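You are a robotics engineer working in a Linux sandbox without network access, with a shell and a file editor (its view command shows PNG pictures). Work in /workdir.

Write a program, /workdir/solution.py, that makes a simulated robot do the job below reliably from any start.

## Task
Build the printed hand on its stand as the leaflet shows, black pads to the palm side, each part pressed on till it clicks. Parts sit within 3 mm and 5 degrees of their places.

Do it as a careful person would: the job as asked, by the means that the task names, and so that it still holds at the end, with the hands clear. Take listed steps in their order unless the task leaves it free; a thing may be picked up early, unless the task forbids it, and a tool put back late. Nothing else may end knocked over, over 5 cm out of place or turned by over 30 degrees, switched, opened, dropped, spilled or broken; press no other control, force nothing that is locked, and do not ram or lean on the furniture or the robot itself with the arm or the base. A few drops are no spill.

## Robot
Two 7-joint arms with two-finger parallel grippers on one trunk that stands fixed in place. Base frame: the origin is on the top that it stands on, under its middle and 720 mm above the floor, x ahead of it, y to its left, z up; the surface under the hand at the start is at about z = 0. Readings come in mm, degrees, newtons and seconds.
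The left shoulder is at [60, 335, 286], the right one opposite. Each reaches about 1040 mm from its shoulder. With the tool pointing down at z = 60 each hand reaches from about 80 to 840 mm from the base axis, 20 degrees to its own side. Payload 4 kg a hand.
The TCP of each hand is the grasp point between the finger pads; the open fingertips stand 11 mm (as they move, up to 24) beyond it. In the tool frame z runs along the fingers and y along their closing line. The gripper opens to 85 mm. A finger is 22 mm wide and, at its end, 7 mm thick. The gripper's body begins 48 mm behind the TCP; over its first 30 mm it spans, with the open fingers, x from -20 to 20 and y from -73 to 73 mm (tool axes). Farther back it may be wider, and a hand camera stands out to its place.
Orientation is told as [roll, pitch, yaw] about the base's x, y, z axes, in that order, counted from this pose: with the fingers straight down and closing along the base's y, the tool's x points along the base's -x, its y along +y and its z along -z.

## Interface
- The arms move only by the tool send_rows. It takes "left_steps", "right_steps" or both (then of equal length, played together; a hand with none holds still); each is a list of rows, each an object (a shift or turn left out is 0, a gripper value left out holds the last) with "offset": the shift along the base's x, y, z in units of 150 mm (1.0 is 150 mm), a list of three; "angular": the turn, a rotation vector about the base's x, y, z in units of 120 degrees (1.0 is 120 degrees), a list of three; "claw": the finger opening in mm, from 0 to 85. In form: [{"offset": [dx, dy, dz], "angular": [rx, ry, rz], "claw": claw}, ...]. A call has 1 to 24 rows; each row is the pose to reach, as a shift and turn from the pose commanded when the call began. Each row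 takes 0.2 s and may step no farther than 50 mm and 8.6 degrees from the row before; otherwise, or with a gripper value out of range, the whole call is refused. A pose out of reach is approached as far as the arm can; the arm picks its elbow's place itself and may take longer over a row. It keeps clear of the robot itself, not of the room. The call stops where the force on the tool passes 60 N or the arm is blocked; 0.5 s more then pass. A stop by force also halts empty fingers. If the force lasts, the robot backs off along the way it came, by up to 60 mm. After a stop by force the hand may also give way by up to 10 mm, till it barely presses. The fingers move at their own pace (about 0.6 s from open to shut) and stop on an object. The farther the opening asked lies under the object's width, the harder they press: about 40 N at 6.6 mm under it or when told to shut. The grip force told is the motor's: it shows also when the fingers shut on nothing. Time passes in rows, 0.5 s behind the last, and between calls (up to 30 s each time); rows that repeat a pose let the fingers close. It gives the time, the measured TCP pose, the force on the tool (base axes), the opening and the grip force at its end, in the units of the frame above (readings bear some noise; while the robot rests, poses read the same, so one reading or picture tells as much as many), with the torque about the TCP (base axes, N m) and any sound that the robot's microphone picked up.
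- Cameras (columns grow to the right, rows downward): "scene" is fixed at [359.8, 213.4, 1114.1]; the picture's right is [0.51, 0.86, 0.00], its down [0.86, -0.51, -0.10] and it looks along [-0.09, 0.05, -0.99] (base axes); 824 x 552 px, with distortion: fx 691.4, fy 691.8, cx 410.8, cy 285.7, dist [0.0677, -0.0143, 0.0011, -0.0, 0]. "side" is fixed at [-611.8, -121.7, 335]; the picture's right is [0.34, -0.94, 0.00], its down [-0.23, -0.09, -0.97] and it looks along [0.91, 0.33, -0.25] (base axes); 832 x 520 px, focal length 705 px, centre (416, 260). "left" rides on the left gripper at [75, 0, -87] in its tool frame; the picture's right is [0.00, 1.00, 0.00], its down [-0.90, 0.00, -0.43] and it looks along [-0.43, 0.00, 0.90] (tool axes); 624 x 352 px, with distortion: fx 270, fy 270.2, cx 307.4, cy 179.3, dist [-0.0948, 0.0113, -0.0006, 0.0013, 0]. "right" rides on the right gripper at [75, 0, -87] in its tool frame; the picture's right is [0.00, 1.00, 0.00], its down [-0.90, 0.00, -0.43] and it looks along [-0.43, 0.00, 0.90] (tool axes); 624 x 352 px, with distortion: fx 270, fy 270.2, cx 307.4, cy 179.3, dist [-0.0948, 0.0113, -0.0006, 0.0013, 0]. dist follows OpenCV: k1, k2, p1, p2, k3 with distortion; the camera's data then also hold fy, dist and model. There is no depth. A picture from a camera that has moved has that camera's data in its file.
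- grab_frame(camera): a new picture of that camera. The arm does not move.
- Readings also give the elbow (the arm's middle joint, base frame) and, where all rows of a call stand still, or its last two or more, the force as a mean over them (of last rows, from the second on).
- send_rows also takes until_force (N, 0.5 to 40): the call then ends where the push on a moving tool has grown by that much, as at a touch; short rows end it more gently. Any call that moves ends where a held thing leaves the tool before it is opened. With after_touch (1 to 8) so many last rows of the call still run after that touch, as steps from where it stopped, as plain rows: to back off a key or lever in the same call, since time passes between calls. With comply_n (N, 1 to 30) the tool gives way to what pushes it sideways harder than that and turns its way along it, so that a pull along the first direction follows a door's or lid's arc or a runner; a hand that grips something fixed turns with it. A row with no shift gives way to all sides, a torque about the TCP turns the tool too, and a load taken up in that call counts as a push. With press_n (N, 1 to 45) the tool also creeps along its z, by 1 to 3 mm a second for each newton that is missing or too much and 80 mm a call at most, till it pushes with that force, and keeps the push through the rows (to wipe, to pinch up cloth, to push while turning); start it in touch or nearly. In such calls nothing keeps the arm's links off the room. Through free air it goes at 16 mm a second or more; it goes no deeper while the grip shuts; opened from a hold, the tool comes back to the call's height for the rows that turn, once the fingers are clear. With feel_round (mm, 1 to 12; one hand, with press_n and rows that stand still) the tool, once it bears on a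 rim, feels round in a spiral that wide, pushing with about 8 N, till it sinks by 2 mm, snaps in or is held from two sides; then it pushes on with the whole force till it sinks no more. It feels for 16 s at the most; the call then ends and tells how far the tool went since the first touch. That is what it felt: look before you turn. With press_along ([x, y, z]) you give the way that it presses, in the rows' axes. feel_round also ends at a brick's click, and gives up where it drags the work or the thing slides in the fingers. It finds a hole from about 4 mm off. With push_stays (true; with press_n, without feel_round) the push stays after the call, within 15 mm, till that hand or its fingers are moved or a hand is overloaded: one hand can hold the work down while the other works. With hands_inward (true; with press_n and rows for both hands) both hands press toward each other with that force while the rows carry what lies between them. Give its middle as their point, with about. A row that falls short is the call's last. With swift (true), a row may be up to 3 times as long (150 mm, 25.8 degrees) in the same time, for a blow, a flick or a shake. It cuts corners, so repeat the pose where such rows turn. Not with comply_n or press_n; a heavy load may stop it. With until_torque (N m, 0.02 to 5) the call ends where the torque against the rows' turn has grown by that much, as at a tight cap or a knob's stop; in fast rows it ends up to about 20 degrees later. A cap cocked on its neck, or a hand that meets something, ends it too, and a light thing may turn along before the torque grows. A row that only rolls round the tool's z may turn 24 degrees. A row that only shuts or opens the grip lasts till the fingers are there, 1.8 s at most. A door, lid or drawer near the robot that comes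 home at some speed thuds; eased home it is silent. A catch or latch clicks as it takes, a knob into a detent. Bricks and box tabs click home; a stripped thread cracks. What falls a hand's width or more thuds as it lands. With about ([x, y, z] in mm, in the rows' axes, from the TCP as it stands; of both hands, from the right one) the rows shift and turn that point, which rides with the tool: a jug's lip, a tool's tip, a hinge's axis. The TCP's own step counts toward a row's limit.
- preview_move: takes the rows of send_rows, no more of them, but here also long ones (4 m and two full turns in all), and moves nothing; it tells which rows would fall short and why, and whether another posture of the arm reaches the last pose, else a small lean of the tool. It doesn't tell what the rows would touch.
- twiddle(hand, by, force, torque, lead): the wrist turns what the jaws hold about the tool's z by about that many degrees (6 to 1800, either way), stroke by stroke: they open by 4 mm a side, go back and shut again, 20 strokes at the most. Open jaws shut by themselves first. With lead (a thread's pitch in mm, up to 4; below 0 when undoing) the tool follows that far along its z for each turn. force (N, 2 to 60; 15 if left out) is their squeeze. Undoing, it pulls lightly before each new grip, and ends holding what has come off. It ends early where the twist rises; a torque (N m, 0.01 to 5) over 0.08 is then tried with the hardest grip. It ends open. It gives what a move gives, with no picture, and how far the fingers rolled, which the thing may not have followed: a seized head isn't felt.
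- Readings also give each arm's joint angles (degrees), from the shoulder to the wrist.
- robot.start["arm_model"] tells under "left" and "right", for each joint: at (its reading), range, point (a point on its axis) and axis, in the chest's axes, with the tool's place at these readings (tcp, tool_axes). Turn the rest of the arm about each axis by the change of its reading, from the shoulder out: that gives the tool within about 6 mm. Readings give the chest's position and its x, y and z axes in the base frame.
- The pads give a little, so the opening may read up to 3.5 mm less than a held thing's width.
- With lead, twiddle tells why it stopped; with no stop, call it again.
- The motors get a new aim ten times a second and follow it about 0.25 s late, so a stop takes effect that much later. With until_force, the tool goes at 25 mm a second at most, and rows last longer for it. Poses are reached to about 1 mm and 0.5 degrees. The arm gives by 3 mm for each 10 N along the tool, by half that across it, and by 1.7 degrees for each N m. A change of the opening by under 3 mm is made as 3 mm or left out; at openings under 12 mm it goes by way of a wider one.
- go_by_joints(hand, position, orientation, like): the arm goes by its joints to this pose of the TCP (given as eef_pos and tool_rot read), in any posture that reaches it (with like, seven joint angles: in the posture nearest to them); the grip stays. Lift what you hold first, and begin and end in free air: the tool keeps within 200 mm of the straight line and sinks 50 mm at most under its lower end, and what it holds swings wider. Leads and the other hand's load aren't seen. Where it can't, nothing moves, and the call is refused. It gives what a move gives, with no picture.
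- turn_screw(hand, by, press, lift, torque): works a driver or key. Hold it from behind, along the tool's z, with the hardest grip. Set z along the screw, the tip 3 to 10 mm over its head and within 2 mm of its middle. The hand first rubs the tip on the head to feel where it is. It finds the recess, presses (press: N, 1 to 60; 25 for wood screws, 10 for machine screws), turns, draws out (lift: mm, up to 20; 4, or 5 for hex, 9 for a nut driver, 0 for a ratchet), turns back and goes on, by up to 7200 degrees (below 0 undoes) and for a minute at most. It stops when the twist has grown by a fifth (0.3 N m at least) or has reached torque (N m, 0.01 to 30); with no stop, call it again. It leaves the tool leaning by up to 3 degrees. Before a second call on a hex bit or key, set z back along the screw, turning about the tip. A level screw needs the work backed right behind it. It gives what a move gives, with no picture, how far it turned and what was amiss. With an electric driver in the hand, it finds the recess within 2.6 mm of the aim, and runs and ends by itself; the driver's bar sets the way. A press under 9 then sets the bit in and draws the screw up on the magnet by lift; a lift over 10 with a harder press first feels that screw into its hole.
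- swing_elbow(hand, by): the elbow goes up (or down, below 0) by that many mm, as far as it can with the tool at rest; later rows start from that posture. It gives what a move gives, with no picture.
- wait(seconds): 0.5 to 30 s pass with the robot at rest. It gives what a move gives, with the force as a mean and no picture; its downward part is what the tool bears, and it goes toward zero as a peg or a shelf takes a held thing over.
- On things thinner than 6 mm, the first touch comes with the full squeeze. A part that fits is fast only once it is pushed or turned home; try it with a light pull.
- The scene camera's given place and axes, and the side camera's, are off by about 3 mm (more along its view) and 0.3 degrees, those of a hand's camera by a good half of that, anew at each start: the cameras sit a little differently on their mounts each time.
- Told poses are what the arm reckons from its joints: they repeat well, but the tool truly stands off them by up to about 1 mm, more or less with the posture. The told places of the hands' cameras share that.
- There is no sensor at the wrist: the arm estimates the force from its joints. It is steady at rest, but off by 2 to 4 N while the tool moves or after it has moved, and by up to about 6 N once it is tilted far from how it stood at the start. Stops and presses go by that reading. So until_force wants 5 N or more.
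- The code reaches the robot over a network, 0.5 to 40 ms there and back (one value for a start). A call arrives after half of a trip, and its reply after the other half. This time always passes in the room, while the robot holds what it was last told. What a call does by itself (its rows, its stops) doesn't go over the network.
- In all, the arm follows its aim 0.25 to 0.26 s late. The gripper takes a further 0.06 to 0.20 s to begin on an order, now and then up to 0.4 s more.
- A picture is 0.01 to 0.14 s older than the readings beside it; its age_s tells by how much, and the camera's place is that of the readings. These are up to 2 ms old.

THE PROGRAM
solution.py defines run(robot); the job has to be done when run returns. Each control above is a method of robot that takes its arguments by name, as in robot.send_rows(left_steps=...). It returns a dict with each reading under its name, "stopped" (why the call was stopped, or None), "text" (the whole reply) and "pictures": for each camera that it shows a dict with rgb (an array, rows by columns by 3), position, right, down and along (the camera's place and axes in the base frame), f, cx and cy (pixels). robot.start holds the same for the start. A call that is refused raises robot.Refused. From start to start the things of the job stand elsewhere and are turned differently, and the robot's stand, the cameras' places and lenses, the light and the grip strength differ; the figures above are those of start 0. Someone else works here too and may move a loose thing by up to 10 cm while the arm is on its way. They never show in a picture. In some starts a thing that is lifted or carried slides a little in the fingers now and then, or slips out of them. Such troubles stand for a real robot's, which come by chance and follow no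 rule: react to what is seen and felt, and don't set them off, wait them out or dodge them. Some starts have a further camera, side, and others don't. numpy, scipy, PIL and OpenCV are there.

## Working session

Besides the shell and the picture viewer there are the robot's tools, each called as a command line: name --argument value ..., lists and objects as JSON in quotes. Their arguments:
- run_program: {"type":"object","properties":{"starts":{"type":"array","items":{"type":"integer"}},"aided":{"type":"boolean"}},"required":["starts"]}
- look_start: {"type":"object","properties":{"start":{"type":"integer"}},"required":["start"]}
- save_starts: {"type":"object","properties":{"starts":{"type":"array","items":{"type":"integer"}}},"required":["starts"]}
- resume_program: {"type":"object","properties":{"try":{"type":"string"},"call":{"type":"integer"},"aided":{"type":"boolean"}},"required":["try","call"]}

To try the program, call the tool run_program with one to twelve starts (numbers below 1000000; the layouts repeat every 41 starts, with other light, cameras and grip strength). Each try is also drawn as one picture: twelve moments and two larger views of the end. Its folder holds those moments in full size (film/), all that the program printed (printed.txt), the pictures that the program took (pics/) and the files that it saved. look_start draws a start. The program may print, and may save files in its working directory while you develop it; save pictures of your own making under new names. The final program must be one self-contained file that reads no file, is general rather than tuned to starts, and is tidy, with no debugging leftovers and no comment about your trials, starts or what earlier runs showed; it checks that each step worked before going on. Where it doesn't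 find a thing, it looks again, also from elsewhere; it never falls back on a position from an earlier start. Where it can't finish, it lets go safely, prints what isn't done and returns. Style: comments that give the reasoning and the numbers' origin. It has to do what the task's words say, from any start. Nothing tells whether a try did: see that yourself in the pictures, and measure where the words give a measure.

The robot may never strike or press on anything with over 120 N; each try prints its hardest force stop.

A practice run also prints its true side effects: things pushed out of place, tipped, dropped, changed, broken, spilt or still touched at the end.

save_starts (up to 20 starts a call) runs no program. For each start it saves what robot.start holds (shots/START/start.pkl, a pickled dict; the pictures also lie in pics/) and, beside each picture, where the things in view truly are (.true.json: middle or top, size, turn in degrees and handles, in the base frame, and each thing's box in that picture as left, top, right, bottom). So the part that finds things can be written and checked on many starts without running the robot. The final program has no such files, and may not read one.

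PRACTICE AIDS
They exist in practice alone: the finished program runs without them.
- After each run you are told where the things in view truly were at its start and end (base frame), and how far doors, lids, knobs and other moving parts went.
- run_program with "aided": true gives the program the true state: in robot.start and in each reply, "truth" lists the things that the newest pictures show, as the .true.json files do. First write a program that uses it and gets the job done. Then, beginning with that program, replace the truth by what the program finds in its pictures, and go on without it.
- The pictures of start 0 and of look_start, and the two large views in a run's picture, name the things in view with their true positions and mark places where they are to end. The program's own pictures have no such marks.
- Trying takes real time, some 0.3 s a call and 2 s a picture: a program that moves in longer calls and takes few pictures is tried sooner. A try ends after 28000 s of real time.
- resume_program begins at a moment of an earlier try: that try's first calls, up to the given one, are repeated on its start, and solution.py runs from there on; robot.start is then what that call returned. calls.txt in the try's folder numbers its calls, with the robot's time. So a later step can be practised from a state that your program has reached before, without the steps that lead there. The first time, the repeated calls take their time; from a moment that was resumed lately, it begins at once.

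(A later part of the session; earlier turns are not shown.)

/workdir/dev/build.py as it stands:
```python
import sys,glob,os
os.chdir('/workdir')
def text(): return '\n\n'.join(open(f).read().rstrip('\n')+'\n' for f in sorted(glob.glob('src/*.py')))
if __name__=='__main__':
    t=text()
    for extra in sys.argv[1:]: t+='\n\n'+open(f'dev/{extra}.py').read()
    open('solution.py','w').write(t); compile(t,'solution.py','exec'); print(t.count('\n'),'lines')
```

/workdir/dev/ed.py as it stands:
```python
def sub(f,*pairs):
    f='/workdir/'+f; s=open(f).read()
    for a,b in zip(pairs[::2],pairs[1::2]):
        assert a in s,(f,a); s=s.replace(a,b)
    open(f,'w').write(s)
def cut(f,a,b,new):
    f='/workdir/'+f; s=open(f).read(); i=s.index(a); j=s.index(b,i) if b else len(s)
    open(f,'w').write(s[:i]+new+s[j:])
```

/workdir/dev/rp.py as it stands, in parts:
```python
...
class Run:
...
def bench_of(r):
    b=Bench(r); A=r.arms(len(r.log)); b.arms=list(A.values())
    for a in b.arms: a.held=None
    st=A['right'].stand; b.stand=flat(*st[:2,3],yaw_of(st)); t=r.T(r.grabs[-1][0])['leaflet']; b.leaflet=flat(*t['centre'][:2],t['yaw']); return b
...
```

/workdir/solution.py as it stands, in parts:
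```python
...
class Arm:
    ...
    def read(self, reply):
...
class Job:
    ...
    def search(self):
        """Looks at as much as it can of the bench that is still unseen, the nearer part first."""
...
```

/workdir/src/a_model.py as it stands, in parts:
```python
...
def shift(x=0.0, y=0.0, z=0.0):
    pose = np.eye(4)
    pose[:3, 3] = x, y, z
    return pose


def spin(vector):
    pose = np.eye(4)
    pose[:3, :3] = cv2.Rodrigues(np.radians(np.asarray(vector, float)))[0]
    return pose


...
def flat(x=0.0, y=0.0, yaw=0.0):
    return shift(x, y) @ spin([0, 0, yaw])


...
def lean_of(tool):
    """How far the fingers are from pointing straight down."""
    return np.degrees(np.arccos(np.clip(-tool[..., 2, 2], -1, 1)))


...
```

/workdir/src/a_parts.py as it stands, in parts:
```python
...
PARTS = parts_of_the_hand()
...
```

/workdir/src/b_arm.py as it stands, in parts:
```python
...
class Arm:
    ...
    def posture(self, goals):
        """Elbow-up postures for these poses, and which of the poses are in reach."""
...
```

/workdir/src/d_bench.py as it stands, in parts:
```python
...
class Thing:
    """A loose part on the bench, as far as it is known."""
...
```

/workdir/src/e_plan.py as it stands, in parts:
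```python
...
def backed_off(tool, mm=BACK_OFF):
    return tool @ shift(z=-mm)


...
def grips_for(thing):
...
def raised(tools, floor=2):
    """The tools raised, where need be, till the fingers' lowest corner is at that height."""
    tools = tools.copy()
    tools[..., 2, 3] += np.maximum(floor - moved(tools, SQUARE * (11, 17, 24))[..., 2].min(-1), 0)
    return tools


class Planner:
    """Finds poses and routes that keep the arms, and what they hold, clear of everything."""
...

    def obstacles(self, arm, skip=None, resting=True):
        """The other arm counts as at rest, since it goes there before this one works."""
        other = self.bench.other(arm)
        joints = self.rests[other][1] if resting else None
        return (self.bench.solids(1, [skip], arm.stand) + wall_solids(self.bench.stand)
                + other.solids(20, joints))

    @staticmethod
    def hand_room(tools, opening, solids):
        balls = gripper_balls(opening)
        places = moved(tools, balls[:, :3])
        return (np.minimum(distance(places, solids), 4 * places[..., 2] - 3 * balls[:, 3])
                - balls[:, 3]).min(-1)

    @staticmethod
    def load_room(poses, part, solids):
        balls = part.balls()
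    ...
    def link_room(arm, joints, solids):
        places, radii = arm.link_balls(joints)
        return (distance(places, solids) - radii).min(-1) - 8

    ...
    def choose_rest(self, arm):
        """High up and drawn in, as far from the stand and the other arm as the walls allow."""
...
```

run_program --starts '[101,72,73,75,76,77,79,80,67,84]'

```text
start 101: the program ran to its end; ended at 918 s after 473 calls; force stops 0; side effects: none; picture: runs/019_start101/film.png
truly, at the start (base frame, mm): white palm middle [264.0, 251.0, 47.0], turned -6.0 degrees; long yellow link middle [279.0, 196.0, 21.0], turned 46.0 degrees; long green link middle [200.0, 23.0, 25.0], turned -138.0 degrees; long blue link middle [273.0, 104.0, 26.0], turned -97.0 degrees; long orange link middle [134.0, -413.0, 24.0], turned 169.0 degrees; red thumb link middle [353.0, 99.0, 22.0], turned 57.0 degrees; short yellow link middle [10.0, 265.0, 16.0], turned -161.0 degrees; short green link middle [217.0, -238.0, 18.0], turned 41.0 degrees; short blue link middle [79.0, -37.0, 19.0], turned 97.0 degrees; short orange link middle [124.0, -125.0, 18.0], turned 138.0 degrees; red thumb tip middle [217.0, -32.0, 15.0], turned -140.0 degrees; yellow fingertip middle [293.0, -146.0, 12.0], turned -92.0 degrees; green fingertip middle [261.0, 320.0, 13.0], turned 3.0 degrees; blue fingertip middle [26.0, 173.0, 13.0], turned 24.0 degrees; orange fingertip middle [141.0, 175.0, 13.0], turned 60.0 degrees; leaflet middle [505.0, 105.0, 133.0], turned -97.0 degrees
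truly, at the end (base frame, mm): white palm middle [217.0, 86.0, 73.0], turned -90.0 degrees; long yellow link middle [217.0, 135.0, 131.0], turned -90.0 degrees; long green link middle [217.0, 112.0, 135.0], turned -90.0 degrees; long blue link middle [217.0, 88.0, 136.0], turned -90.0 degrees; long orange link middle [217.0, 65.0, 134.0], turned -90.0 degrees; red thumb link middle [217.0, 36.0, 88.0], turned -90.0 degrees; short yellow link middle [217.0, 135.0, 157.0], turned -90.0 degrees; short green link middle [217.0, 112.0, 167.0], turned -90.0 degrees; short blue link middle [217.0, 88.0, 171.0], turned -90.0 degrees; short orange link middle [217.0, 65.0, 166.0], turned -91.0 degrees; red thumb tip middle [217.0, 36.0, 115.0], turned -90.0 degrees; yellow fingertip middle [217.0, 135.0, 174.0], turned -90.0 degrees; green fingertip middle [217.0, 112.0, 188.0], turned -90.0 degrees; blue fingertip middle [217.0, 88.0, 193.0], turned -90.0 degrees; orange fingertip middle [217.0, 65.0, 186.0], turned -91.0 degrees
The hand is built.

start 72: the program ran to its end; ended at 962 s after 455 calls; force stops 0; side effects: none; picture: runs/019_start72/film.png
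truly, at the start (base frame, mm): white palm middle [37.0, -83.0, 47.0], turned -140.0 degrees; long yellow link middle [178.0, -86.0, 21.0], turned 90.0 degrees; long green link middle [18.0, -183.0, 25.0], turned 161.0 degrees; long blue link middle [428.0, -536.0, 26.0], turned 85.0 degrees; long orange link middle [153.0, -366.0, 24.0], turned 165.0 degrees; red thumb link middle [163.0, -277.0, 22.0], turned -167.0 degrees; short yellow link middle [277.0, -91.0, 16.0], turned 165.0 degrees; short green link middle [482.0, -454.0, 18.0], turned -107.0 degrees; short blue link middle [426.0, -377.0, 19.0], turned -19.0 degrees; short orange link middle [346.0, -634.0, 18.0], turned 50.0 degrees; red thumb tip middle [62.0, -136.0, 15.0], turned -10.0 degrees; yellow fingertip middle [491.0, -522.0, 12.0], turned 49.0 degrees; green fingertip middle [335.0, -145.0, 13.0], turned 152.0 degrees; blue fingertip middle [-108.0, -96.0, 13.0], turned -124.0 degrees; orange fingertip middle [321.0, -275.0, 13.0], turned -92.0 degrees; leaflet middle [446.0, -43.0, 133.0], turned -42.0 degrees
truly, at the end (base frame, mm): white palm middle [234.0, -210.0, 73.0], turned -45.0 degrees; long yellow link middle [199.0, -175.0, 131.0], turned -45.0 degrees; long blue link middle [233.0, -208.0, 136.0], turned -45.0 degrees; long orange link middle [249.0, -225.0, 134.0], turned -44.0 degrees; red thumb link middle [269.0, -245.0, 88.0], turned -45.0 degrees; short yellow link middle [199.0, -175.0, 157.0], turned -45.0 degrees; short green link middle [216.0, -192.0, 167.0], turned -45.0 degrees; short blue link middle [233.0, -208.0, 171.0], turned -45.0 degrees; short orange link middle [249.0, -225.0, 166.0], turned -45.0 degrees; red thumb tip middle [269.0, -245.0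, 115.0], turned -45.0 degrees; yellow fingertip middle [199.0, -175.0, 174.0], turned -45.0 degrees; green fingertip middle [216.0, -192.0, 188.0], turned -45.0 degrees; blue fingertip middle [233.0, -208.0, 193.0], turned -45.0 degrees; orange fingertip middle [249.0, -225.0, 186.0], turned -45.0 degrees; leaflet middle [446.0, -43.0, 133.0], turned -42.0 degrees
The hand is built.

start 73: the program ran to its end; ended at 798 s after 399 calls; force stops 0; side effects: none; picture: runs/019_start73/film.png
truly, at the start (base frame, mm): white palm middle [277.0, 392.0, 47.0], turned 68.0 degrees; long yellow link middle [245.0, 259.0, 21.0], turned -58.0 degrees; long green link middle [456.0, 428.0, 25.0], turned -30.0 degrees; long blue link middle [255.0, 39.0, 26.0], turned -44.0 degrees; long orange link middle [117.0, -82.0, 24.0], turned -26.0 degrees; red thumb link middle [119.0, 527.0, 22.0], turned -104.0 degrees; short yellow link middle [158.0, 366.0, 16.0], turned 29.0 degrees; short green link middle [145.0, 27.0, 18.0], turned 159.0 degrees; short blue link middle [417.0, -267.0, 19.0], turned -121.0 degrees; short orange link middle [215.0, -333.0, 18.0], turned 172.0 degrees; red thumb tip middle [325.0, 39.0, 15.0], turned -1.0 degrees; yellow fingertip middle [248.0, -13.0, 12.0], turned 19.0 degrees; green fingertip middle [238.0, -99.0, 13.0], turned 160.0 degrees; blue fingertip middle [184.0, 88.0, 13.0], turned -143.0 degrees; orange fingertip middle [309.0, 276.0, 13.0], turned -68.0 degrees; leaflet middle [523.0, 169.0, 133.0], turned -99.0 degrees
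truly, at the end (base frame, mm): white palm middle [267.0, 136.0, 73.0], turned -90.0 degrees; long yellow link middle [267.0, 185.0, 131.0], turned -90.0 degrees; long green link middle [267.0, 162.0, 135.0], turned -90.0 degrees; long blue link middle [267.0, 138.0, 136.0], turned -90.0 degrees; long orange link middle [267.0, 115.0, 134.0], turned -90.0 degrees; red thumb link middle [267.0, 86.0, 88.0], turned -90.0 degrees; short yellow link middle [267.0, 185.0, 157.0], turned -90.0 degrees; short green link middle [267.0, 162.0, 167.0], turned -90.0 degrees; short blue link middle [267.0, 138.0, 171.0], turned -90.0 degrees; short orange link middle [267.0, 115.0, 166.0], turned -90.0 degrees; red thumb tip middle [267.0, 86.0, 115.0], turned -90.0 degrees; yellow fingertip middle [267.0, 185.0, 174.0], turned -90.0 degrees; green fingertip middle [267.0, 162.0, 188.0], turned -90.0 degrees; blue fingertip middle [267.0, 138.0, 193.0], turned -90.0 degrees; orange fingertip middle [267.0, 115.0, 186.0], turned -91.0 degrees
The hand is built.

start 75: the program ran to its end; ended at 807 s after 422 calls; force stops 0; side effects: none; picture: runs/019_start75/film.png
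truly, at the start (base frame, mm): white palm middle [278.0, 565.0, 47.0], turned -69.0 degrees; long yellow link middle [153.0, -204.0, 21.0], turned 135.0 degrees; long green link middle [292.0, 278.0, 25.0], turned -5.0 degrees; long blue link middle [270.0, 31.0, 26.0], turned -127.0 degrees; long orange link middle [14.0, 75.0, 24.0], turned 168.0 degrees; red thumb link middle [338.0, 381.0, 22.0], turned 90.0 degrees; short yellow link middle [237.0, 301.0, 16.0], turned 98.0 degrees; short green link middle [242.0, 75.0, 18.0], turned -26.0 degrees; short blue link middle [104.0, 182.0, 19.0], turned 11.0 degrees; short orange link middle [102.0, 138.0, 18.0], turned -43.0 degrees; red thumb tip middle [186.0, -61.0, 15.0], turned -37.0 degrees; yellow fingertip middle [318.0, -145.0, 12.0], turned -117.0 degrees; green fingertip middle [186.0, 305.0, 13.0], turned -26.0 degrees; blue fingertip middle [124.0, 406.0, 13.0], turned 79.0 degrees; orange fingertip middle [287.0, 68.0, 13.0], turned 179.0 degrees; leaflet middle [496.0, 137.0, 133.0], turned -90.0 degrees
truly, at the end (base frame, mm): white palm middle [217.0, 186.0, 73.0], turned -90.0 degrees; long yellow link middle [217.0, 235.0, 131.0], turned -90.0 degrees; long green link middle [217.0, 212.0, 135.0], turned -90.0 degrees; long blue link middle [217.0, 188.0, 136.0], turned -91.0 degrees; long orange link middle [217.0, 165.0, 134.0], turned -90.0 degrees; red thumb link middle [217.0, 136.0, 88.0], turned -89.0 degrees; short yellow link middle [217.0, 235.0, 157.0], turned -90.0 degrees; short green link middle [217.0, 212.0, 167.0], turned -90.0 degrees; short blue link middle [217.0, 188.0, 171.0], turned -90.0 degrees; short orange link middle [217.0, 165.0, 166.0], turned -90.0 degrees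; red thumb tip middle [217.0, 136.0, 115.0], turned -88.0 degrees; yellow fingertip middle [217.0, 235.0, 174.0], turned -90.0 degrees; green fingertip middle [217.0, 212.0, 188.0], turned -90.0 degrees; blue fingertip middle [217.0, 188.0, 193.0], turned -90.0 degrees; orange fingertip middle [217.0, 165.0, 186.0], turned -90.0 degrees
The hand is built.

start 76: the program ran to its end; ended at 1140 s after 563 calls; force stops 0; side effects: none; picture: runs/019_start76/film.png
truly, at the start (base frame, mm): white palm middle [105.0, 183.0, 47.0], turned 18.0 degrees; long yellow link middle [246.0, -21.0, 21.0], turned -177.0 degrees; long green link middle [166.0, 402.0, 25.0], turned 33.0 degrees; long blue link middle [331.0, 39.0, 26.0], turned -180.0 degrees; long orange link middle [173.0, -290.0, 24.0], turned 172.0 degrees; red thumb link middle [161.0, 316.0, 22.0], turned 121.0 degrees; short yellow link middle [205.0, 443.0, 16.0], turned -3.0 degrees; short green link middle [206.0, -14.0, 18.0], turned -85.0 degrees; short blue link middle [336.0, 158.0, 19.0], turned 102.0 degrees; short orange link middle [333.0, -298.0, 18.0], turned 38.0 degrees; red thumb tip middle [205.0, -372.0, 15.0], turned 171.0 degrees; yellow fingertip middle [233.0, -139.0, 12.0], turned -160.0 degrees; green fingertip middle [205.0, -77.0, 13.0], turned 76.0 degrees; blue fingertip middle [334.0, 209.0, 13.0], turned 94.0 degrees; orange fingertip middle [111.0, 80.0, 13.0], turned 84.0 degrees; leaflet middle [495.0, 107.0, 133.0], turned -84.0 degrees
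truly, at the end (base frame, mm): white palm middle [217.0, 86.0, 73.0], turned -90.0 degrees; long yellow link middle [217.0, 135.0, 131.0], turned -90.0 degrees; long green link middle [217.0, 112.0, 135.0], turned -90.0 degrees; long blue link middle [217.0, 88.0, 136.0], turned -90.0 degrees; long orange link middle [217.0, 65.0, 134.0], turned -90.0 degrees; red thumb link middle [217.0, 36.0, 88.0], turned -90.0 degrees; short yellow link middle [217.0, 135.0, 157.0], turned -90.0 degrees; short green link middle [217.0, 112.0, 167.0], turned -90.0 degrees; short blue link middle [217.0, 88.0, 171.0], turned -90.0 degrees; short orange link middle [217.0, 65.0, 166.0], turned -90.0 degrees; red thumb tip middle [217.0, 36.0, 115.0], turned -90.0 degrees; yellow fingertip middle [217.0, 135.0, 174.0], turned -90.0 degrees; green fingertip middle [217.0, 112.0, 188.0], turned -90.0 degrees; blue fingertip middle [217.0, 88.0, 193.0], turned -91.0 degrees; orange fingertip middle [217.0, 65.0, 186.0], turned -90.0 degrees
Setback: stopped (left hand): the held thing left the tool; the commanded pose is now the measured one.
The hand is built.

start 77: the program ran to its end; ended at 938 s after 429 calls; force stops 0; side effects: none; picture: runs/019_start77/film.png
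truly, at the start (base frame, mm): white palm middle [478.0, 433.0, 47.0], turned -101.0 degrees; long yellow link middle [106.0, -95.0, 21.0], turned -128.0 degrees; long green link middle [171.0, 218.0, 25.0], turned 33.0 degrees; long blue link middle [186.0, -15.0, 26.0], turned 126.0 degrees; long orange link middle [180.0, 139.0, 24.0], turned 39.0 degrees; red thumb link middle [532.0, 349.0, 22.0], turned 5.0 degrees; short yellow link middle [319.0, 98.0, 16.0], turned 167.0 degrees; short green link middle [255.0, 329.0, 18.0], turned 96.0 degrees; short blue link middle [337.0, 365.0, 19.0], turned 153.0 degrees; short orange link middle [112.0, -32.0, 18.0], turned -51.0 degrees; red thumb tip middle [-8.0, 182.0, 15.0], turned 178.0 degrees; yellow fingertip middle [252.0, 6.0, 12.0], turned -120.0 degrees; green fingertip middle [246.0, 63.0, 13.0], turned 55.0 degrees; blue fingertip middle [401.0, 191.0, 13.0], turned -96.0 degrees; orange fingertip middle [225.0, 272.0, 13.0], turned 85.0 degrees; leaflet middle [489.0, 6.0, 133.0], turned -129.0 degrees
truly, at the end (base frame, mm): white palm middle [285.0, 190.0, 73.0], turned -135.0 degrees; long yellow link middle [320.0, 225.0, 131.0], turned -135.0 degrees; long green link middle [303.0, 208.0, 135.0], turned -135.0 degrees; long blue link middle [287.0, 192.0, 136.0], turned -135.0 degrees; long orange link middle [270.0, 175.0, 134.0], turned -134.0 degrees; red thumb link middle [250.0, 155.0, 88.0], turned -135.0 degrees; short yellow link middle [320.0, 225.0, 157.0], turned -135.0 degrees; short green link middle [303.0, 208.0, 167.0], turned -135.0 degrees; short blue link middle [287.0, 192.0, 171.0], turned -135.0 degrees; short orange link middle [270.0, 175.0, 166.0], turned -134.0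 degrees; red thumb tip middle [250.0, 155.0, 115.0], turned -134.0 degrees; yellow fingertip middle [320.0, 225.0, 174.0], turned -135.0 degrees; green fingertip middle [303.0, 208.0, 188.0], turned -135.0 degrees; blue fingertip middle [287.0, 192.0, 193.0], turned -135.0 degrees; orange fingertip middle [270.0, 175.0, 186.0], turned -135.0 degrees; leaflet middle [489.0, 6.0, 133.0], turned -129.0 degrees
Setback: stopped (right hand): the held thing left the tool; the commanded pose is now the measured one.
The hand is built.

start 79: the program ran to its end; ended at 693 s after 368 calls; force stops 0; side effects: none; picture: runs/019_start79/film.png
truly, at the start (base frame, mm): white palm middle [79.0, 120.0, 47.0], turned 52.0 degrees; long yellow link middle [487.0, -181.0, 21.0], turned -109.0 degrees; long green link middle [34.0, -128.0, 25.0], turned -109.0 degrees; long blue link middle [230.0, -362.0, 26.0], turned 173.0 degrees; long orange link middle [329.0, -541.0, 24.0], turned -165.0 degrees; red thumb link middle [366.0, -104.0, 22.0], turned -149.0 degrees; short yellow link middle [226.0, -121.0, 16.0], turned 57.0 degrees; short green link middle [291.0, -505.0, 18.0], turned 83.0 degrees; short blue link middle [472.0, -291.0, 19.0], turned -139.0 degrees; short orange link middle [374.0, -166.0, 18.0], turned -39.0 degrees; red thumb tip middle [411.0, -211.0, 15.0], turned -44.0 degrees; yellow fingertip middle [490.0, -449.0, 12.0], turned -27.0 degrees; green fingertip middle [206.0, 30.0, 13.0], turned -20.0 degrees; blue fingertip middle [214.0, -63.0, 13.0], turned -88.0 degrees; orange fingertip middle [-13.0, -101.0, 13.0], turned -122.0 degrees; leaflet middle [552.0, -50.0, 133.0], turned -42.0 degrees
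truly, at the end (base frame, mm): white palm middle [305.0, -210.0, 73.0], turned -45.0 degrees; long yellow link middle [270.0, -175.0, 131.0], turned -45.0 degrees; long green link middle [287.0, -192.0, 135.0], turned -45.0 degrees; long blue link middle [303.0, -208.0, 136.0], turned -45.0 degrees; long orange link middle [320.0, -225.0, 134.0], turned -45.0 degrees; red thumb link middle [340.0, -245.0, 88.0], turned -45.0 degrees; short yellow link middle [270.0, -175.0, 157.0], turned -45.0 degrees; short green link middle [287.0, -192.0, 167.0], turned -45.0 degrees; short blue link middle [303.0, -208.0, 171.0], turned -46.0 degrees; short orange link middle [320.0, -225.0, 166.0], turned -45.0 degrees; red thumb tip middle [340.0, -245.0, 115.0], turned -46.0 degrees; yellow fingertip middle [270.0, -175.0, 174.0], turned -45.0 degrees; green fingertip middle [287.0, -192.0, 188.0], turned -45.0 degrees; blue fingertip middle [303.0, -208.0, 193.0], turned -45.0 degrees; orange fingertip middle [320.0, -225.0, 186.0], turned -45.0 degrees
The hand is built.

start 80: the program ran to its end; ended at 929 s after 465 calls; force stops 0; side effects: none; picture: runs/019_start80/film.png
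truly, at the start (base frame, mm): white palm middle [477.0, 156.0, 47.0], turned 15.0 degrees; long yellow link middle [115.0, -79.0, 21.0], turned 67.0 degrees; long green link middle [230.0, 120.0, 25.0], turned -107.0 degrees; long blue link middle [295.0, -270.0, 26.0], turned 139.0 degrees; long orange link middle [381.0, -259.0, 24.0], turned 59.0 degrees; red thumb link middle [147.0, -166.0, 22.0], turned -27.0 degrees; short yellow link middle [265.0, 50.0, 16.0], turned -131.0 degrees; short green link middle [221.0, -436.0, 18.0], turned -133.0 degrees; short blue link middle [276.0, -345.0, 19.0], turned -6.0 degrees; short orange link middle [196.0, -290.0, 18.0], turned -35.0 degrees; red thumb tip middle [272.0, -601.0, 15.0], turned 30.0 degrees; yellow fingertip middle [192.0, -487.0, 12.0], turned -8.0 degrees; green fingertip middle [239.0, -271.0, 13.0], turned 89.0 degrees; blue fingertip middle [385.0, -141.0, 13.0], turned 166.0 degrees; orange fingertip middle [263.0, 167.0, 13.0], turned 6.0 degrees; leaflet middle [562.0, -207.0, 133.0], turned -76.0 degrees
truly, at the end (base frame, mm): white palm middle [267.0, -164.0, 73.0], turned -90.0 degrees; long yellow link middle [267.0, -115.0, 131.0], turned -90.0 degrees; long green link middle [267.0, -138.0, 135.0], turned -90.0 degrees; long blue link middle [267.0, -162.0, 136.0], turned -90.0 degrees; long orange link middle [267.0, -185.0, 134.0], turned -90.0 degrees; red thumb link middle [267.0, -214.0, 88.0], turned -90.0 degrees; short yellow link middle [267.0, -115.0, 157.0], turned -89.0 degrees; short green link middle [267.0, -138.0, 167.0], turned -91.0 degrees; short blue link middle [267.0, -162.0, 171.0], turned -89.0 degrees; short orange link middle [267.0, -185.0, 166.0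], turned -90.0 degrees; red thumb tip middle [267.0, -214.0, 115.0], turned -90.0 degrees; yellow fingertip middle [267.0, -115.0, 174.0], turned -90.0 degrees; green fingertip middle [267.0, -138.0, 188.0], turned -90.0 degrees; blue fingertip middle [267.0, -162.0, 193.0], turned -90.0 degrees; orange fingertip middle [267.0, -185.0, 186.0], turned -90.0 degrees
The hand is built.

start 67: the program ran to its end; ended at 1133 s after 550 calls; force stops 0; side effects: none; picture: runs/019_start67/film.png
truly, at the start (base frame, mm): white palm middle [273.0, 470.0, 47.0], turned -55.0 degrees; long yellow link middle [90.0, -196.0, 21.0], turned -116.0 degrees; long green link middle [531.0, 383.0, 25.0], turned -37.0 degrees; long blue link middle [165.0, 81.0, 26.0], turned -34.0 degrees; long orange link middle [128.0, -134.0, 24.0], turned -127.0 degrees; red thumb link middle [353.0, 179.0, 22.0], turned -137.0 degrees; short yellow link middle [218.0, 329.0, 16.0], turned 90.0 degrees; short green link middle [229.0, 32.0, 18.0], turned -75.0 degrees; short blue link middle [13.0, -248.0, 19.0], turned 45.0 degrees; short orange link middle [16.0, -150.0, 18.0], turned -65.0 degrees; red thumb tip middle [-57.0, -123.0, 15.0], turned -155.0 degrees; yellow fingertip middle [-98.0, 16.0, 12.0], turned -149.0 degrees; green fingertip middle [131.0, 241.0, 13.0], turned 42.0 degrees; blue fingertip middle [326.0, 106.0, 13.0], turned -123.0 degrees; orange fingertip middle [155.0, -46.0, 13.0], turned -105.0 degrees; leaflet middle [433.0, -20.0, 133.0], turned -141.0 degrees
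truly, at the end (base frame, mm): white palm middle [214.0, 119.0, 73.0], turned -135.0 degrees; long yellow link middle [249.0, 154.0, 131.0], turned -134.0 degrees; long green link middle [232.0, 138.0, 135.0], turned -136.0 degrees; long blue link middle [216.0, 121.0, 136.0], turned -135.0 degrees; long orange link middle [199.0, 104.0, 134.0], turned -135.0 degrees; red thumb link middle [179.0, 84.0, 88.0], turned -135.0 degrees; short yellow link middle [249.0, 154.0, 157.0], turned -135.0 degrees; short green link middle [232.0, 138.0, 167.0], turned -135.0 degrees; short blue link middle [216.0, 121.0, 171.0], turned -135.0 degrees; short orange link middle [199.0, 104.0, 166.0], turned -135.0 degrees; red thumb tip middle [179.0, 84.0, 115.0], turned -135.0 degrees; yellow fingertip middle [249.0, 154.0, 174.0], turned -135.0 degrees; green fingertip middle [232.0, 138.0, 188.0], turned -134.0 degrees; blue fingertip middle [216.0, 121.0, 193.0], turned -135.0 degrees; orange fingertip middle [199.0, 104.0, 186.0], turned -135.0 degrees; leaflet middle [433.0, -20.0, 133.0], turned -141.0 degrees
Setback: stopped in row 4 (left hand): the held thing left the tool; the commanded pose is now the measured one.
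The hand is built.

start 84: the program ran to its end; ended at 814 s after 408 calls; force stops 0; side effects: none; picture: runs/019_start84/film.png
truly, at the start (base frame, mm): white palm middle [270.0, 217.0, 47.0], turned -49.0 degrees; long yellow link middle [286.0, -294.0, 21.0], turned -159.0 degrees; long green link middle [362.0, -278.0, 25.0], turned -5.0 degrees; long blue link middle [383.0, -382.0, 26.0], turned 121.0 degrees; long orange link middle [113.0, -246.0, 24.0], turned -27.0 degrees; red thumb link middle [181.0, 77.0, 22.0], turned 83.0 degrees; short yellow link middle [383.0, -147.0, 16.0], turned 97.0 degrees; short green link middle [505.0, -485.0, 18.0], turned -143.0 degrees; short blue link middle [346.0, -321.0, 19.0], turned -158.0 degrees; short orange link middle [183.0, -154.0, 18.0], turned -96.0 degrees; red thumb tip middle [395.0, -232.0, 15.0], turned 44.0 degrees; yellow fingertip middle [141.0, -289.0, 12.0], turned -51.0 degrees; green fingertip middle [359.0, 129.0, 13.0], turned 39.0 degrees; blue fingertip middle [397.0, -13.0, 13.0], turned 144.0 degrees; orange fingertip middle [264.0, 318.0, 13.0], turned -6.0 degrees; leaflet middle [568.0, -155.0, 133.0], turned -83.0 degrees
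truly, at the end (base frame, mm): white palm middle [267.0, -164.0, 73.0], turned -90.0 degrees; long yellow link middle [267.0, -115.0, 131.0], turned -90.0 degrees; long green link middle [267.0, -138.0, 135.0], turned -90.0 degrees; long blue link middle [267.0, -162.0, 136.0], turned -90.0 degrees; long orange link middle [267.0, -185.0, 134.0], turned -90.0 degrees; red thumb link middle [267.0, -214.0, 88.0], turned -90.0 degrees; short yellow link middle [267.0, -115.0, 157.0], turned -90.0 degrees; short green link middle [267.0, -138.0, 167.0], turned -90.0 degrees; short blue link middle [267.0, -162.0, 171.0], turned -89.0 degrees; short orange link middle [267.0, -185.0, 166.0], turned -90.0 degrees; red thumb tip middle [267.0, -214.0, 115.0], turned -90.0 degrees; yellow fingertip middle [267.0, -115.0, 174.0], turned -90.0 degrees; green fingertip middle [267.0, -138.0, 188.0], turned -90.0 degrees; blue fingertip middle [267.0, -162.0, 193.0], turned -91.0 degrees; orange fingertip middle [267.0, -185.0, 186.0], turned -89.0 degrees
The hand is built.
```

```bash
cd /workdir; cp solution.py dev/solution_019.py; rm -rf src_019; cp -r src src_019; ls runs/019_start72/film; cat dev/lie.py; sed -n 1,60p dev/rp.py
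```

```text
00_0s.png
01_35s.png
02_95s.png
03_148s.png
04_226s.png
05_354s.png
06_442s.png
07_590s.png
08_656s.png
09_740s.png
10_868s.png
11_962s.png
from fake import *
def one(seed):
    g=np.random.default_rng(seed); n=seed%41; r=Fake(n); j=FJob(r); j.n=n; j.log=['']; j.bench.look=lambda *a:None; t0=time.time()
    j.get_bearings(); b=j.bench; k=g.integers(1,15); part=PARTS[k]; b.built=PARTS[:k]
    old=b.find(part); src=old.middle() if old else b.stand[:3,3]
    b.things=[t for t in b.things if t.part not in PARTS[:k+1]]
    S=b.solids(0); del S[5]
    while True:
        c=src+g.uniform()*(b.stand[:3,3]-src)+g.normal(0,70,3); c[2]=HALF+ground_at(b.stand,c); roll=g.integers(8)*45; c[2]+=1.7*(roll%90>0)
        P=shift(*c)@flat(yaw=g.uniform(0,360))@spin([90,0,0])@flat(yaw=roll)@shift(*-part.middle)
        ax=moved(P,[(0,0,z) for z in np.linspace(6,part.top-4,5)]); a=moved(inverse(b.stand),[c])[0,:2]
        if distance(ax,S).min()>10 and (c[2]>14 or distance(ax*(1,1,.5),b.solids(0)).min()>9) and (a>TABLE_LOW+10).all() and (a<TABLE_HIGH).all(): break
    b.things.append(Thing(part.colour,P,part)); gap=distance(ax*(1,1,.5),b.solids(0,b.things[-1:])).min()
    try:
        for i in range(6):
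            j.add(part)
            if part in b.built: break
    except (Setback,AssertionError) as e: j.log.append(repr(e)[-30:])
    return part in b.built,f'{seed} {part.name} {c.round()} st{a.round()} gap{gap:.0f} cpu{time.time()-t0:.0f} '+' '.join(j.log)
if __name__=='__main__':
    from multiprocessing import Pool
    for ok,l in Pool(2).imap(one,[int(a) for a in sys.argv[1:]]): print('ok' if ok else 'FAIL',l[:150],flush=True)
# replay helpers: views of a logged run
from sol import *
import os,types
BYOWN={p.name:p for p in PARTS}; TN={p.name:n for n,p in BYNAME.items()}
class Run:
    def __init__(s,name):
        s.dir=glob.glob(f'/workdir/runs/*{name}')[-1] if not os.path.isdir(name) else name; s.name=os.path.basename(s.dir).replace('start','')
        s.log=pickle.load(open(s.dir+'/log.pkl','rb')); s.start=pickle.load(open(s.dir+'/start.pkl','rb'))
        s.files=[f for f in sorted(glob.glob(s.dir+'/pics/*.png'),key=lambda f:int(os.path.basename(f).split('_')[0])) if not os.path.basename(f).startswith('000')]
        s.grabs=[e for e in s.log if e[1]=='grab_frame']; assert len(s.files)==len(s.grabs),(len(s.files),len(s.grabs))
        s.file={e[0]:f for e,f in zip(s.grabs,s.files)}
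        s.last=[e for e in s.log if e[5]][-1][5]
    def e(s,n): return s.log[n-1]
    def pic(s,n): return dict(s.e(n)[3]['cam'],rgb=cv2.imread(s.file[n])[...,::-1])
    def arms(s,n):
        out={}
        rd=next((e[3] for e in s.log[:n][::-1] if isinstance(e[3],dict) and 'left_eef_pos' in e[3]),s.start)
        for side in('left','right'):
            a=Arm(s,side); a.read(rd); st=s.e(n)[5][side]
            a.pose,a.hold,a.held,a.opening=st[0],st[3],BYOWN.get(st[4]),st[5]; a.mount,a.stand=s.last[side][1:3]; out[side]=a
        return out
    def view(s,n):
        A=s.arms(n); b=Bench.__new__(Bench); b.arms=list(A.values()); cam=s.e(n)[2]['camera']
        b.robot=types.SimpleNamespace(grab_frame=lambda camera:{'pictures':{camera:s.pic(n)}})
        v=b.picture(A.get(cam)); v.n=n; v.run=s; return v
    def tagged(s,*tags): return [e[0] for e in s.grabs if e[4] in tags]
    def T(s,n): return s.e(n)[3]['T']
    def true(s,n,part):
        t=s.T(n)[TN[part.name]]; return shift(z=t['centre'][2]-part.height/2 if t['centre'][2]>part.height/2+2 else 0)@flat(*t['centre'][:2],t['yaw'])@shift(-14.3*(part is PALM))
def runs(*pats): return [Run(d) for p in pats for d in sorted(glob.glob(f'/workdir/runs/{p}')) if os.path.exists(d+'/log.pkl')]
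def bench_of(r):
    b=Bench(r); A=r.arms(len(r.log)); b.arms=list(A.values())
    for a in b.arms: a.held=None
    st=A['right'].stand; b.stand=flat(*st[:2,3],yaw_of(st)); t=r.T(r.grabs[-1][0])['leaflet']; b.leaflet=flat(*t['centre'][:2],t['yaw']); return b
def terr(r,n,t):
    P=r.true(n,t.part); return np.r_[(t.pose-P)[:2,3],wrap(yaw_of(t.pose)-yaw_of(P))]
```

View /workdir/runs/019_start72/film.png

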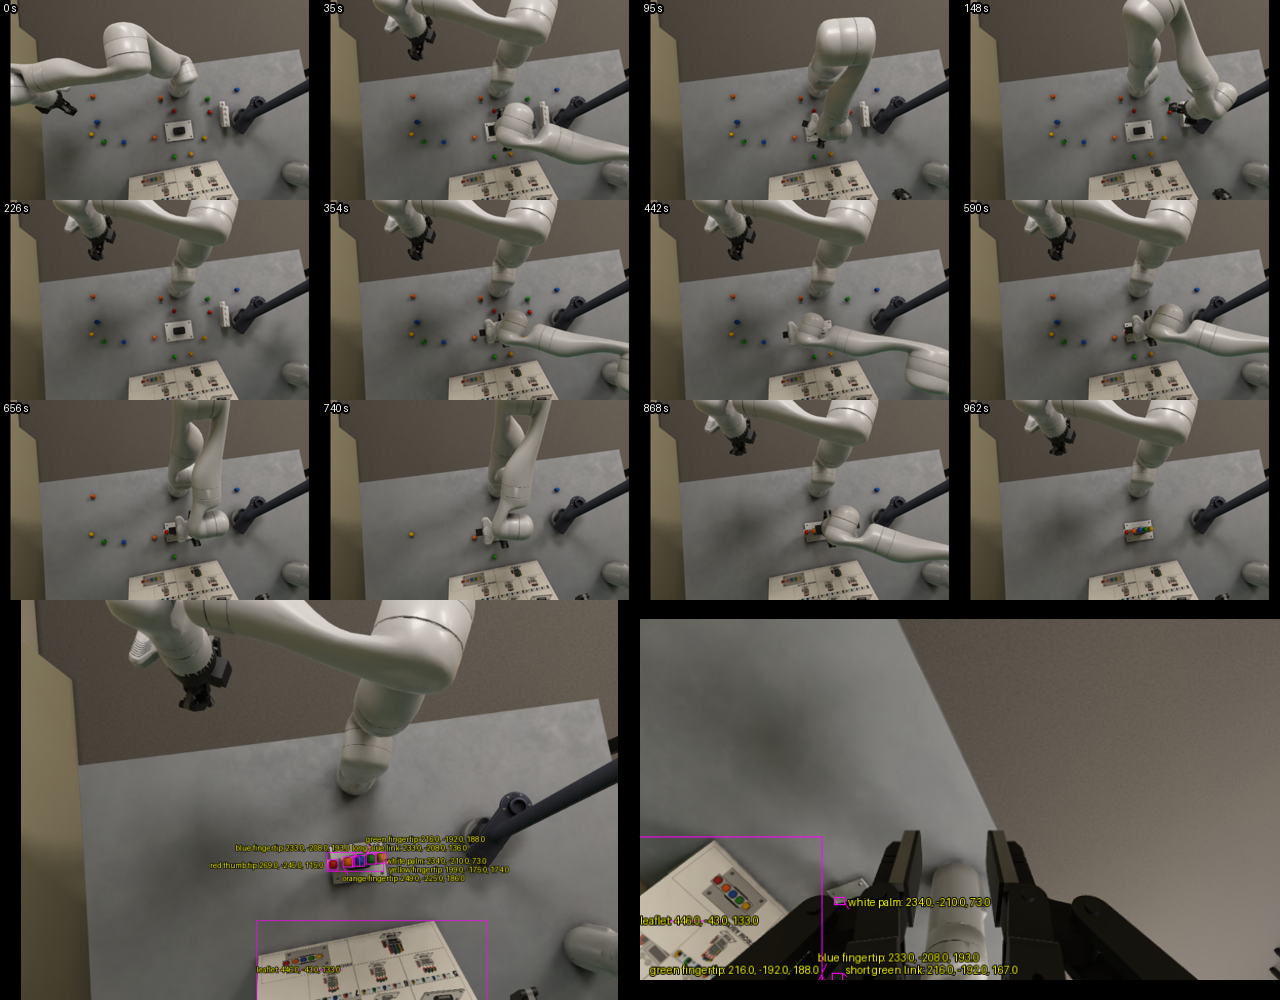

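```bash
cd /workdir/dev; export OMP_NUM_THREADS=1 OPENBLAS_NUM_THREADS=1; cat fake.py; cat > t56.py <<'EOF'
from rp import *
r=Run('018_start56'); b=bench_of(r); b.built=PARTS[:7]; part=PARTS[7]
p=Planner(b)
for a in b.arms: p.choose_rest(a)
t=r.T(r.grabs[-1][0])[TN[part.name]]; print(t)
c=np.array(t['centre']); yaw=np.degrees(np.arctan2(c[1]-291,c[0]-11))
P=shift(*c)@flat(yaw=yaw+90)@spin([90,0,0])@flat(yaw=45)@shift(z=-part.height/2); print(P.round(2))
th=Thing('yellow',P,part,True); b.things=[th]
G=grips_for(th); plain=P@np.array([g.tool for g in G])
for a in b.arms:
  S=p.obstacles(a,th)
  for back in (0,7):
   for dx in (0,6,-6):
    T=raised(backed_off(plain@shift(dx),back))
    J,good=a.posture(T); lr=p.link_room(a,J,S)
    hr=np.array([p.hand_room(T[k],g.width+10,S) for k,g in enumerate(G)])
    ok=good&(lr>0); k=np.where(ok,hr,-99).argmax()
    print(a.side,back,dx,ok.sum(),'best',hr[k].round(1),'lean',lean_of(T[k]).round(),'w',round(G[k].width),'any',hr.max().round(1))
EOF
python t56.py
```

```text
"""kinematic fake robot + fake perception, to try the planner on all layouts"""
import sol
from sol import *
STANDS=json.load(open('/workdir/dev/stands.json'))
class Fake:
    class Refused(Exception): pass
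    def __init__(s,n):
        s.start=start(n); s.a={h:Arm(s,h) for h in('left','right')}; s.clock=0; s.joints=0
    def reply(s):
        r={'stopped':None}
        for h,a in s.a.items():
            r[h+'_eef_pos']=a.pose[:3,3].copy(); r[h+'_tool_rot']=Rotation.from_matrix((a.pose@DOWN)[:3,:3]).as_euler('xyz',degrees=True); r[h+'_joint angles']=a.joints; r[h+'_grip_width']=a.opening
        return r
    def send_rows(s,left_steps=None,right_steps=None,**kw):
        a=s.a['left' if left_steps else 'right']; p0=a.pose
        for r in left_steps or right_steps:
            p=spin(np.array(r['angular'])*120)@p0; p[:3,3]=p0[:3,3]+np.array(r['offset'])*150
            assert length((p-a.pose)[:3,3])<50 and length(spin_of(p@inverse(a.pose)))<8.6,(length((p-a.pose)[:3,3]),length(spin_of(p@inverse(a.pose))))
            a.pose=p; a.joints=a.follow(a.joints[None],p[None])[0][0]; s.clock+=.2
            if 'claw' in r: a.opening=r['claw'] or s.width
        s.clock+=.5
        r=s.reply()
        if 'press_n' in kw: r['heard']='snap'
        return r
    def go_by_joints(s,hand,like,position,orientation):
        a=s.a[hand]; s.clock+=.8+np.abs(a.joints-like).max()/20; a.joints=np.array(like); s.joints+=1
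        a.pose=shift(*position); a.pose[:3,:3]=Rotation.from_euler('xyz',orientation,degrees=True).as_matrix()@DOWN[:3,:3]; return s.reply()
class FJob(Job):
    def get_bearings(s):
        b=s.bench; x,y,a=STANDS[str(s.n%41)]; b.stand=flat(x,y,round(a/45)*45); T=truth(s.n); b.leaflet=flat(*T['leaflet']['centre'][:2],T['leaflet']['yaw'])
        for n,p in BYNAME.items():
            if n in T:
                t=Thing(p.colour,tpose(T[n]),p); t.sure=True; b.things.append(t)
        for arm in b.arms:
            arm.stand=b.stand; arm.move(arm.line(shift(z=max(0,350-arm.aim[2,3]))@arm.aim),WIDE); s.plan.choose_rest(arm)
        for arm in sorted(b.arms,key=lambda arm:-arm.aim[1,3]*np.sign(arm.base[1])): s.rest(arm)
    def survey(s,part):
        for t in s.bench.things: t.sure=True
        s.bench.robot.width=part.width
        return s.bench.find(part)
    def add(s,part):
        if not s.survey(part): s.bench.built.append(part); s.log.append('?'); return
        Job.add(s,part)
    def recover(s): raise RuntimeError
    def recheck(s,*a): pass
    def measure_hold(s,*a): return 0
    def sits(s,*a): return True
    def travel(s,*a,**k):
        r=Job.travel(s,*a,**k)
        if not r: s.log[-1]+='!'
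        return r
    def lift(s,t,w):
        s.bench.robot.width=w.grip.width
        s.log.append(w.arm.side[0]+('%d'%round(lean_of(w.grip.tool)) if lean_of(w.grip.tool)>1 else '')+('s' if w.grip.width>t.part.width+1 else '')+('' if w.cost<106 else '(%d)'%w.cost)); return Job.lift(s,t,w)
    def set_down(s,*a): s.log[-1]+='>'; Job.set_down(s,*a)
def go(n):
    r=Fake(n); j=FJob(r); j.n=n; j.log=['']; j.bench.look=lambda *a:None; t=time.time()
    sol.print=lambda *a:j.log.append(str(a[0])) if str(a[0]) not in j.log else None
    try: j.work()
    except (Setback,RuntimeError,AssertionError) as e: j.log.append(repr(e))
    return f'{n} built {len(j.bench.built)} t={r.clock:.0f} J{r.joints} cpu={time.time()-t:.0f} '+' '.join(x for x in j.log if len(x)>1)[:170]
if __name__=='__main__':
    from multiprocessing import Pool
    for l in Pool(2).imap(go,[int(a) for a in sys.argv[1:]] or range(41)): print(l,flush=True)
_touch=Arm.touch
Arm.touch=lambda a,goal,force,step=5:_touch(a,shift(z=12)@goal if (force,step)==(6,5) else goal,force,step)
{'name': 'short yellow link', 'centre': [25.0, 281.0, 11.0], 'size': [19.0, 19.0, 31.0], 'yaw': 57.0, 'tilt': 92, 'foot_top_z': [-3.0, 25.0]}
[[  0.41  -0.41   0.81  12.39]
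 [  0.58  -0.58  -0.58 290.01]
 [  0.71   0.71   0.    11.  ]
 [  0.     0.     0.     1.  ]]
left 0 0 13 best -20.3 lean 45.0 w 35 any -14.7
left 0 6 13 best -16.6 lean 45.0 w 35 any -9.6
left 0 -6 13 best -23.9 lean 45.0 w 35 any -10.6
left 7 0 14 best -16.0 lean 45.0 w 35 any -9.1
left 7 6 15 best -12.1 lean 45.0 w 35 any -5.7
left 7 -6 13 best -19.7 lean 45.0 w 35 any -5.7
right 0 0 53 best -19.5 lean 58.0 w 35 any -14.7
right 0 6 55 best -16.5 lean 45.0 w 35 any -9.6
right 0 -6 55 best -16.5 lean 45.0 w 35 any -10.6
right 7 0 53 best -14.7 lean 58.0 w 35 any -9.1
right 7 6 55 best -12.4 lean 45.0 w 35 any -5.7
right 7 -6 55 best -12.1 lean 58.0 w 35 any -5.7
```

```bash
cd /workdir/dev; export OMP_NUM_THREADS=1 OPENBLAS_NUM_THREADS=1; timeout 570 python lie.py $(seq 1000 1199) > /tmp/lie0.txt; grep -c ok /tmp/lie0.txt; grep FAIL /tmp/lie0.txt | cut -c1-130
```

```text
113
```

```bash
cd /workdir; wc -l /tmp/lie0.txt; tail -3 /tmp/lie0.txt; python - <<'EOF'
import cv2,glob,numpy as np
fs=[f for f in sorted(glob.glob('runs/018_start56/pics/*left.png')) if int(f.split('/')[-1][:3])>305][:8]
ims=[cv2.imread(f) for f in fs]
cv2.imwrite('v/m.png',np.vstack([np.hstack(ims[i:i+2]) for i in (0,2,4)]))
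EOF
```

```text
113 /tmp/lie0.txt
ok 1110 yellow fingertip [ 358. -358.   11.] st[107.  85.] gap51 cpu7  r90s> l45s> r
ok 1111 orange fingertip [ 109. -127.   10.] st[-122. -166.] gap52 cpu8  l90> r45> r
ok 1112 long yellow link [243. -57.  10.] st[-84. -24.] gap14 cpu4  r60(129)> r
```

View /workdir/v/m.png

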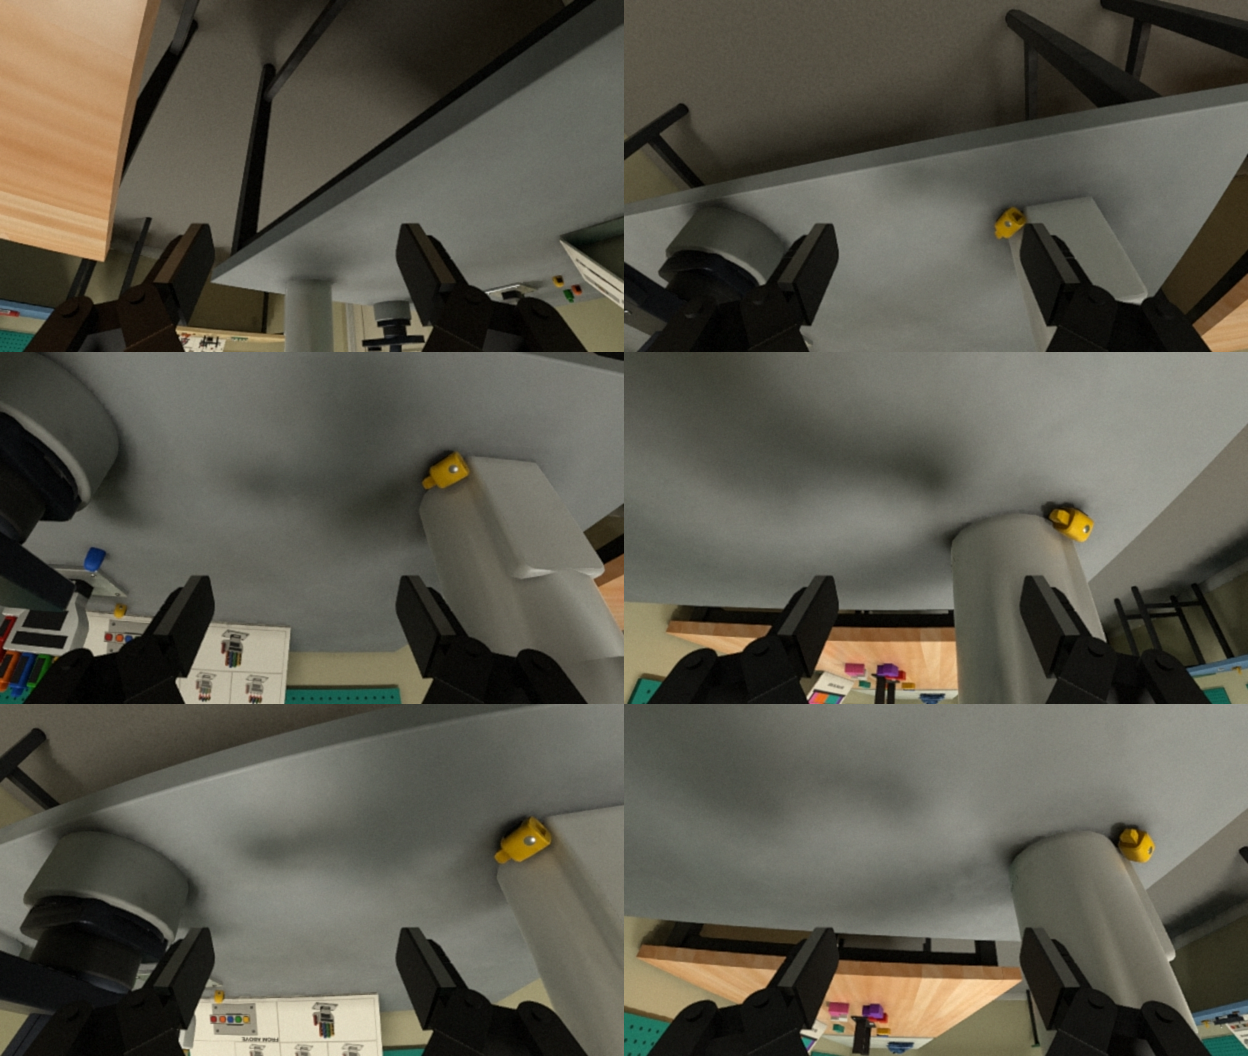

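```bash
cd /workdir; python - <<'EOF'
import ast,re,collections
s=open('solution.py').read(); t=ast.parse(s)
loads=collections.Counter()
for n in ast.walk(t):
    if isinstance(n,ast.Name) and isinstance(n.ctx,ast.Load): loads[n.id]+=1
    if isinstance(n,ast.Attribute) and isinstance(n.ctx,ast.Load): loads[n.attr]+=1
for n in ast.walk(t):
    if isinstance(n,(ast.FunctionDef,ast.ClassDef)) and not loads[n.name] and n.name not in('__init__','run'): print('def',n.name)
    if isinstance(n,ast.Attribute) and isinstance(n.ctx,ast.Store) and not loads[n.attr]: print('attr',n.attr)
    if isinstance(n,(ast.Import,ast.ImportFrom)):
        for a in n.names:
            if not loads[a.asname or a.name]: print('imp',a.name)
    if isinstance(n,ast.FunctionDef):
        L={x.id for x in ast.walk(n) if isinstance(x,ast.Name) and isinstance(x.ctx,ast.Load)}
        S={x.id for x in ast.walk(n) if isinstance(x,ast.Name) and isinstance(x.ctx,ast.Store)}|{a.arg for a in n.args.args}
        if S-L-{'_','self'}: print('local',n.name,S-L-{'_','self'})
        if n.end_lineno-n.lineno>45: print('long',n.name,n.end_lineno-n.lineno)
for n in t.body:
    if isinstance(n,ast.Assign):
        for x in ast.walk(n.targets[0]):
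            if isinstance(x,ast.Name) and not loads[x.id]: print('const',x.id)
for i,l in enumerate(s.split('\n'),1):
    if re.search(r'(#|""").*\b(trial|starts|earlier|runs?|practice|aided|seed)\b',l,re.I): print(i,l.strip())
EOF
grep -n -B3 -A1 '^# -----' solution.py | cut -c1-60 | head -50; cmp solution.py dev/solution_019.py && echo same
```

```text
local bright_rectangles {'score'}
def load_room
long route 59
504 """Runs through the poses, one a row. Tells why it ended early, if it did."""
1632 # Every other round starts afresh, from what the fixed camera shows.
28-    """Trying again won't help."""
29-
30-
31:# -------------------------------------------------------
32-
--
94-DOWN = np.diag([-1.0, 1.0, -1.0, 1.0])      # the tool at
95-
96-
97:# -------------------------------------------------------
98-
--
222-    return np.array(finger + [(x, -y, z, r) for x, y, z,
223-
224-
225:# ------------------------------------------------------
226-# A part's frame lies in the mouth of its socket: z up, 
--
365-PALM = PARTS[0]
366-
367-
368:# ------------------------------------------------------
369-
--
569-        self.aim = between(pose, self.pose, 0.3)
570-
571-
572:# ------------------------------------------------------
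573-
--
938-    return best.pose if best.missed < 0.6 else None
939-
940-
941:# ------------------------------------------------------
942-
--
1135-                other.sure, other.seen, other.eyes = Fa
1136-
1137-
1138:# -----------------------------------------------------
1139-
--
1468-                    yield way, poses[handy][np.where(ro
1469-
1470-
1471:# -----------------------------------------------------
1472-
same
```

```bash
cd /workdir; cat > /tmp/e2.py <<'EOF'
import sys; sys.path.insert(0,'dev')
from ed import *
cut('src/e_plan.py','    @staticmethod\n    def load_room','    @staticmethod\n    def link_room','')
EOF
python /tmp/e2.py; python dev/build.py; python -c "import solution"; for d in runs/01[0-58]_*; do [ -f $d/out.txt ] || continue; grep -q "_PALM=" $d/solution.py && continue; awk -v d=${d#runs/} '/ lift True/{n++; p=$5" "$6" "$7} /SETBACK.*(left the tool|slipped)/{s=s" | "n":"p} END{if(s) print d, n, s; else print "-"}' $d/out.txt; done | sort | uniq -c | cut -c1-150
```

```text
1835 lines
     25 -
      1 015_start0 20  | 6:long orange link | 10:long blue link | 15:short blue link
      1 015_start12 9  | 9:short orange link
      1 015_start14 14  | 14:short green link
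      1 015_start17 20  | 13:short blue link
      1 018_start21 24  | 3:thumb tip left | 16:short blue link
      1 018_start22 22  | 6:long green link
      1 018_start27 18  | :
      1 018_start54 18  | 4:long yellow link
      1 018_start56 13  | 2:thumb link left | 13:short yellow link
```

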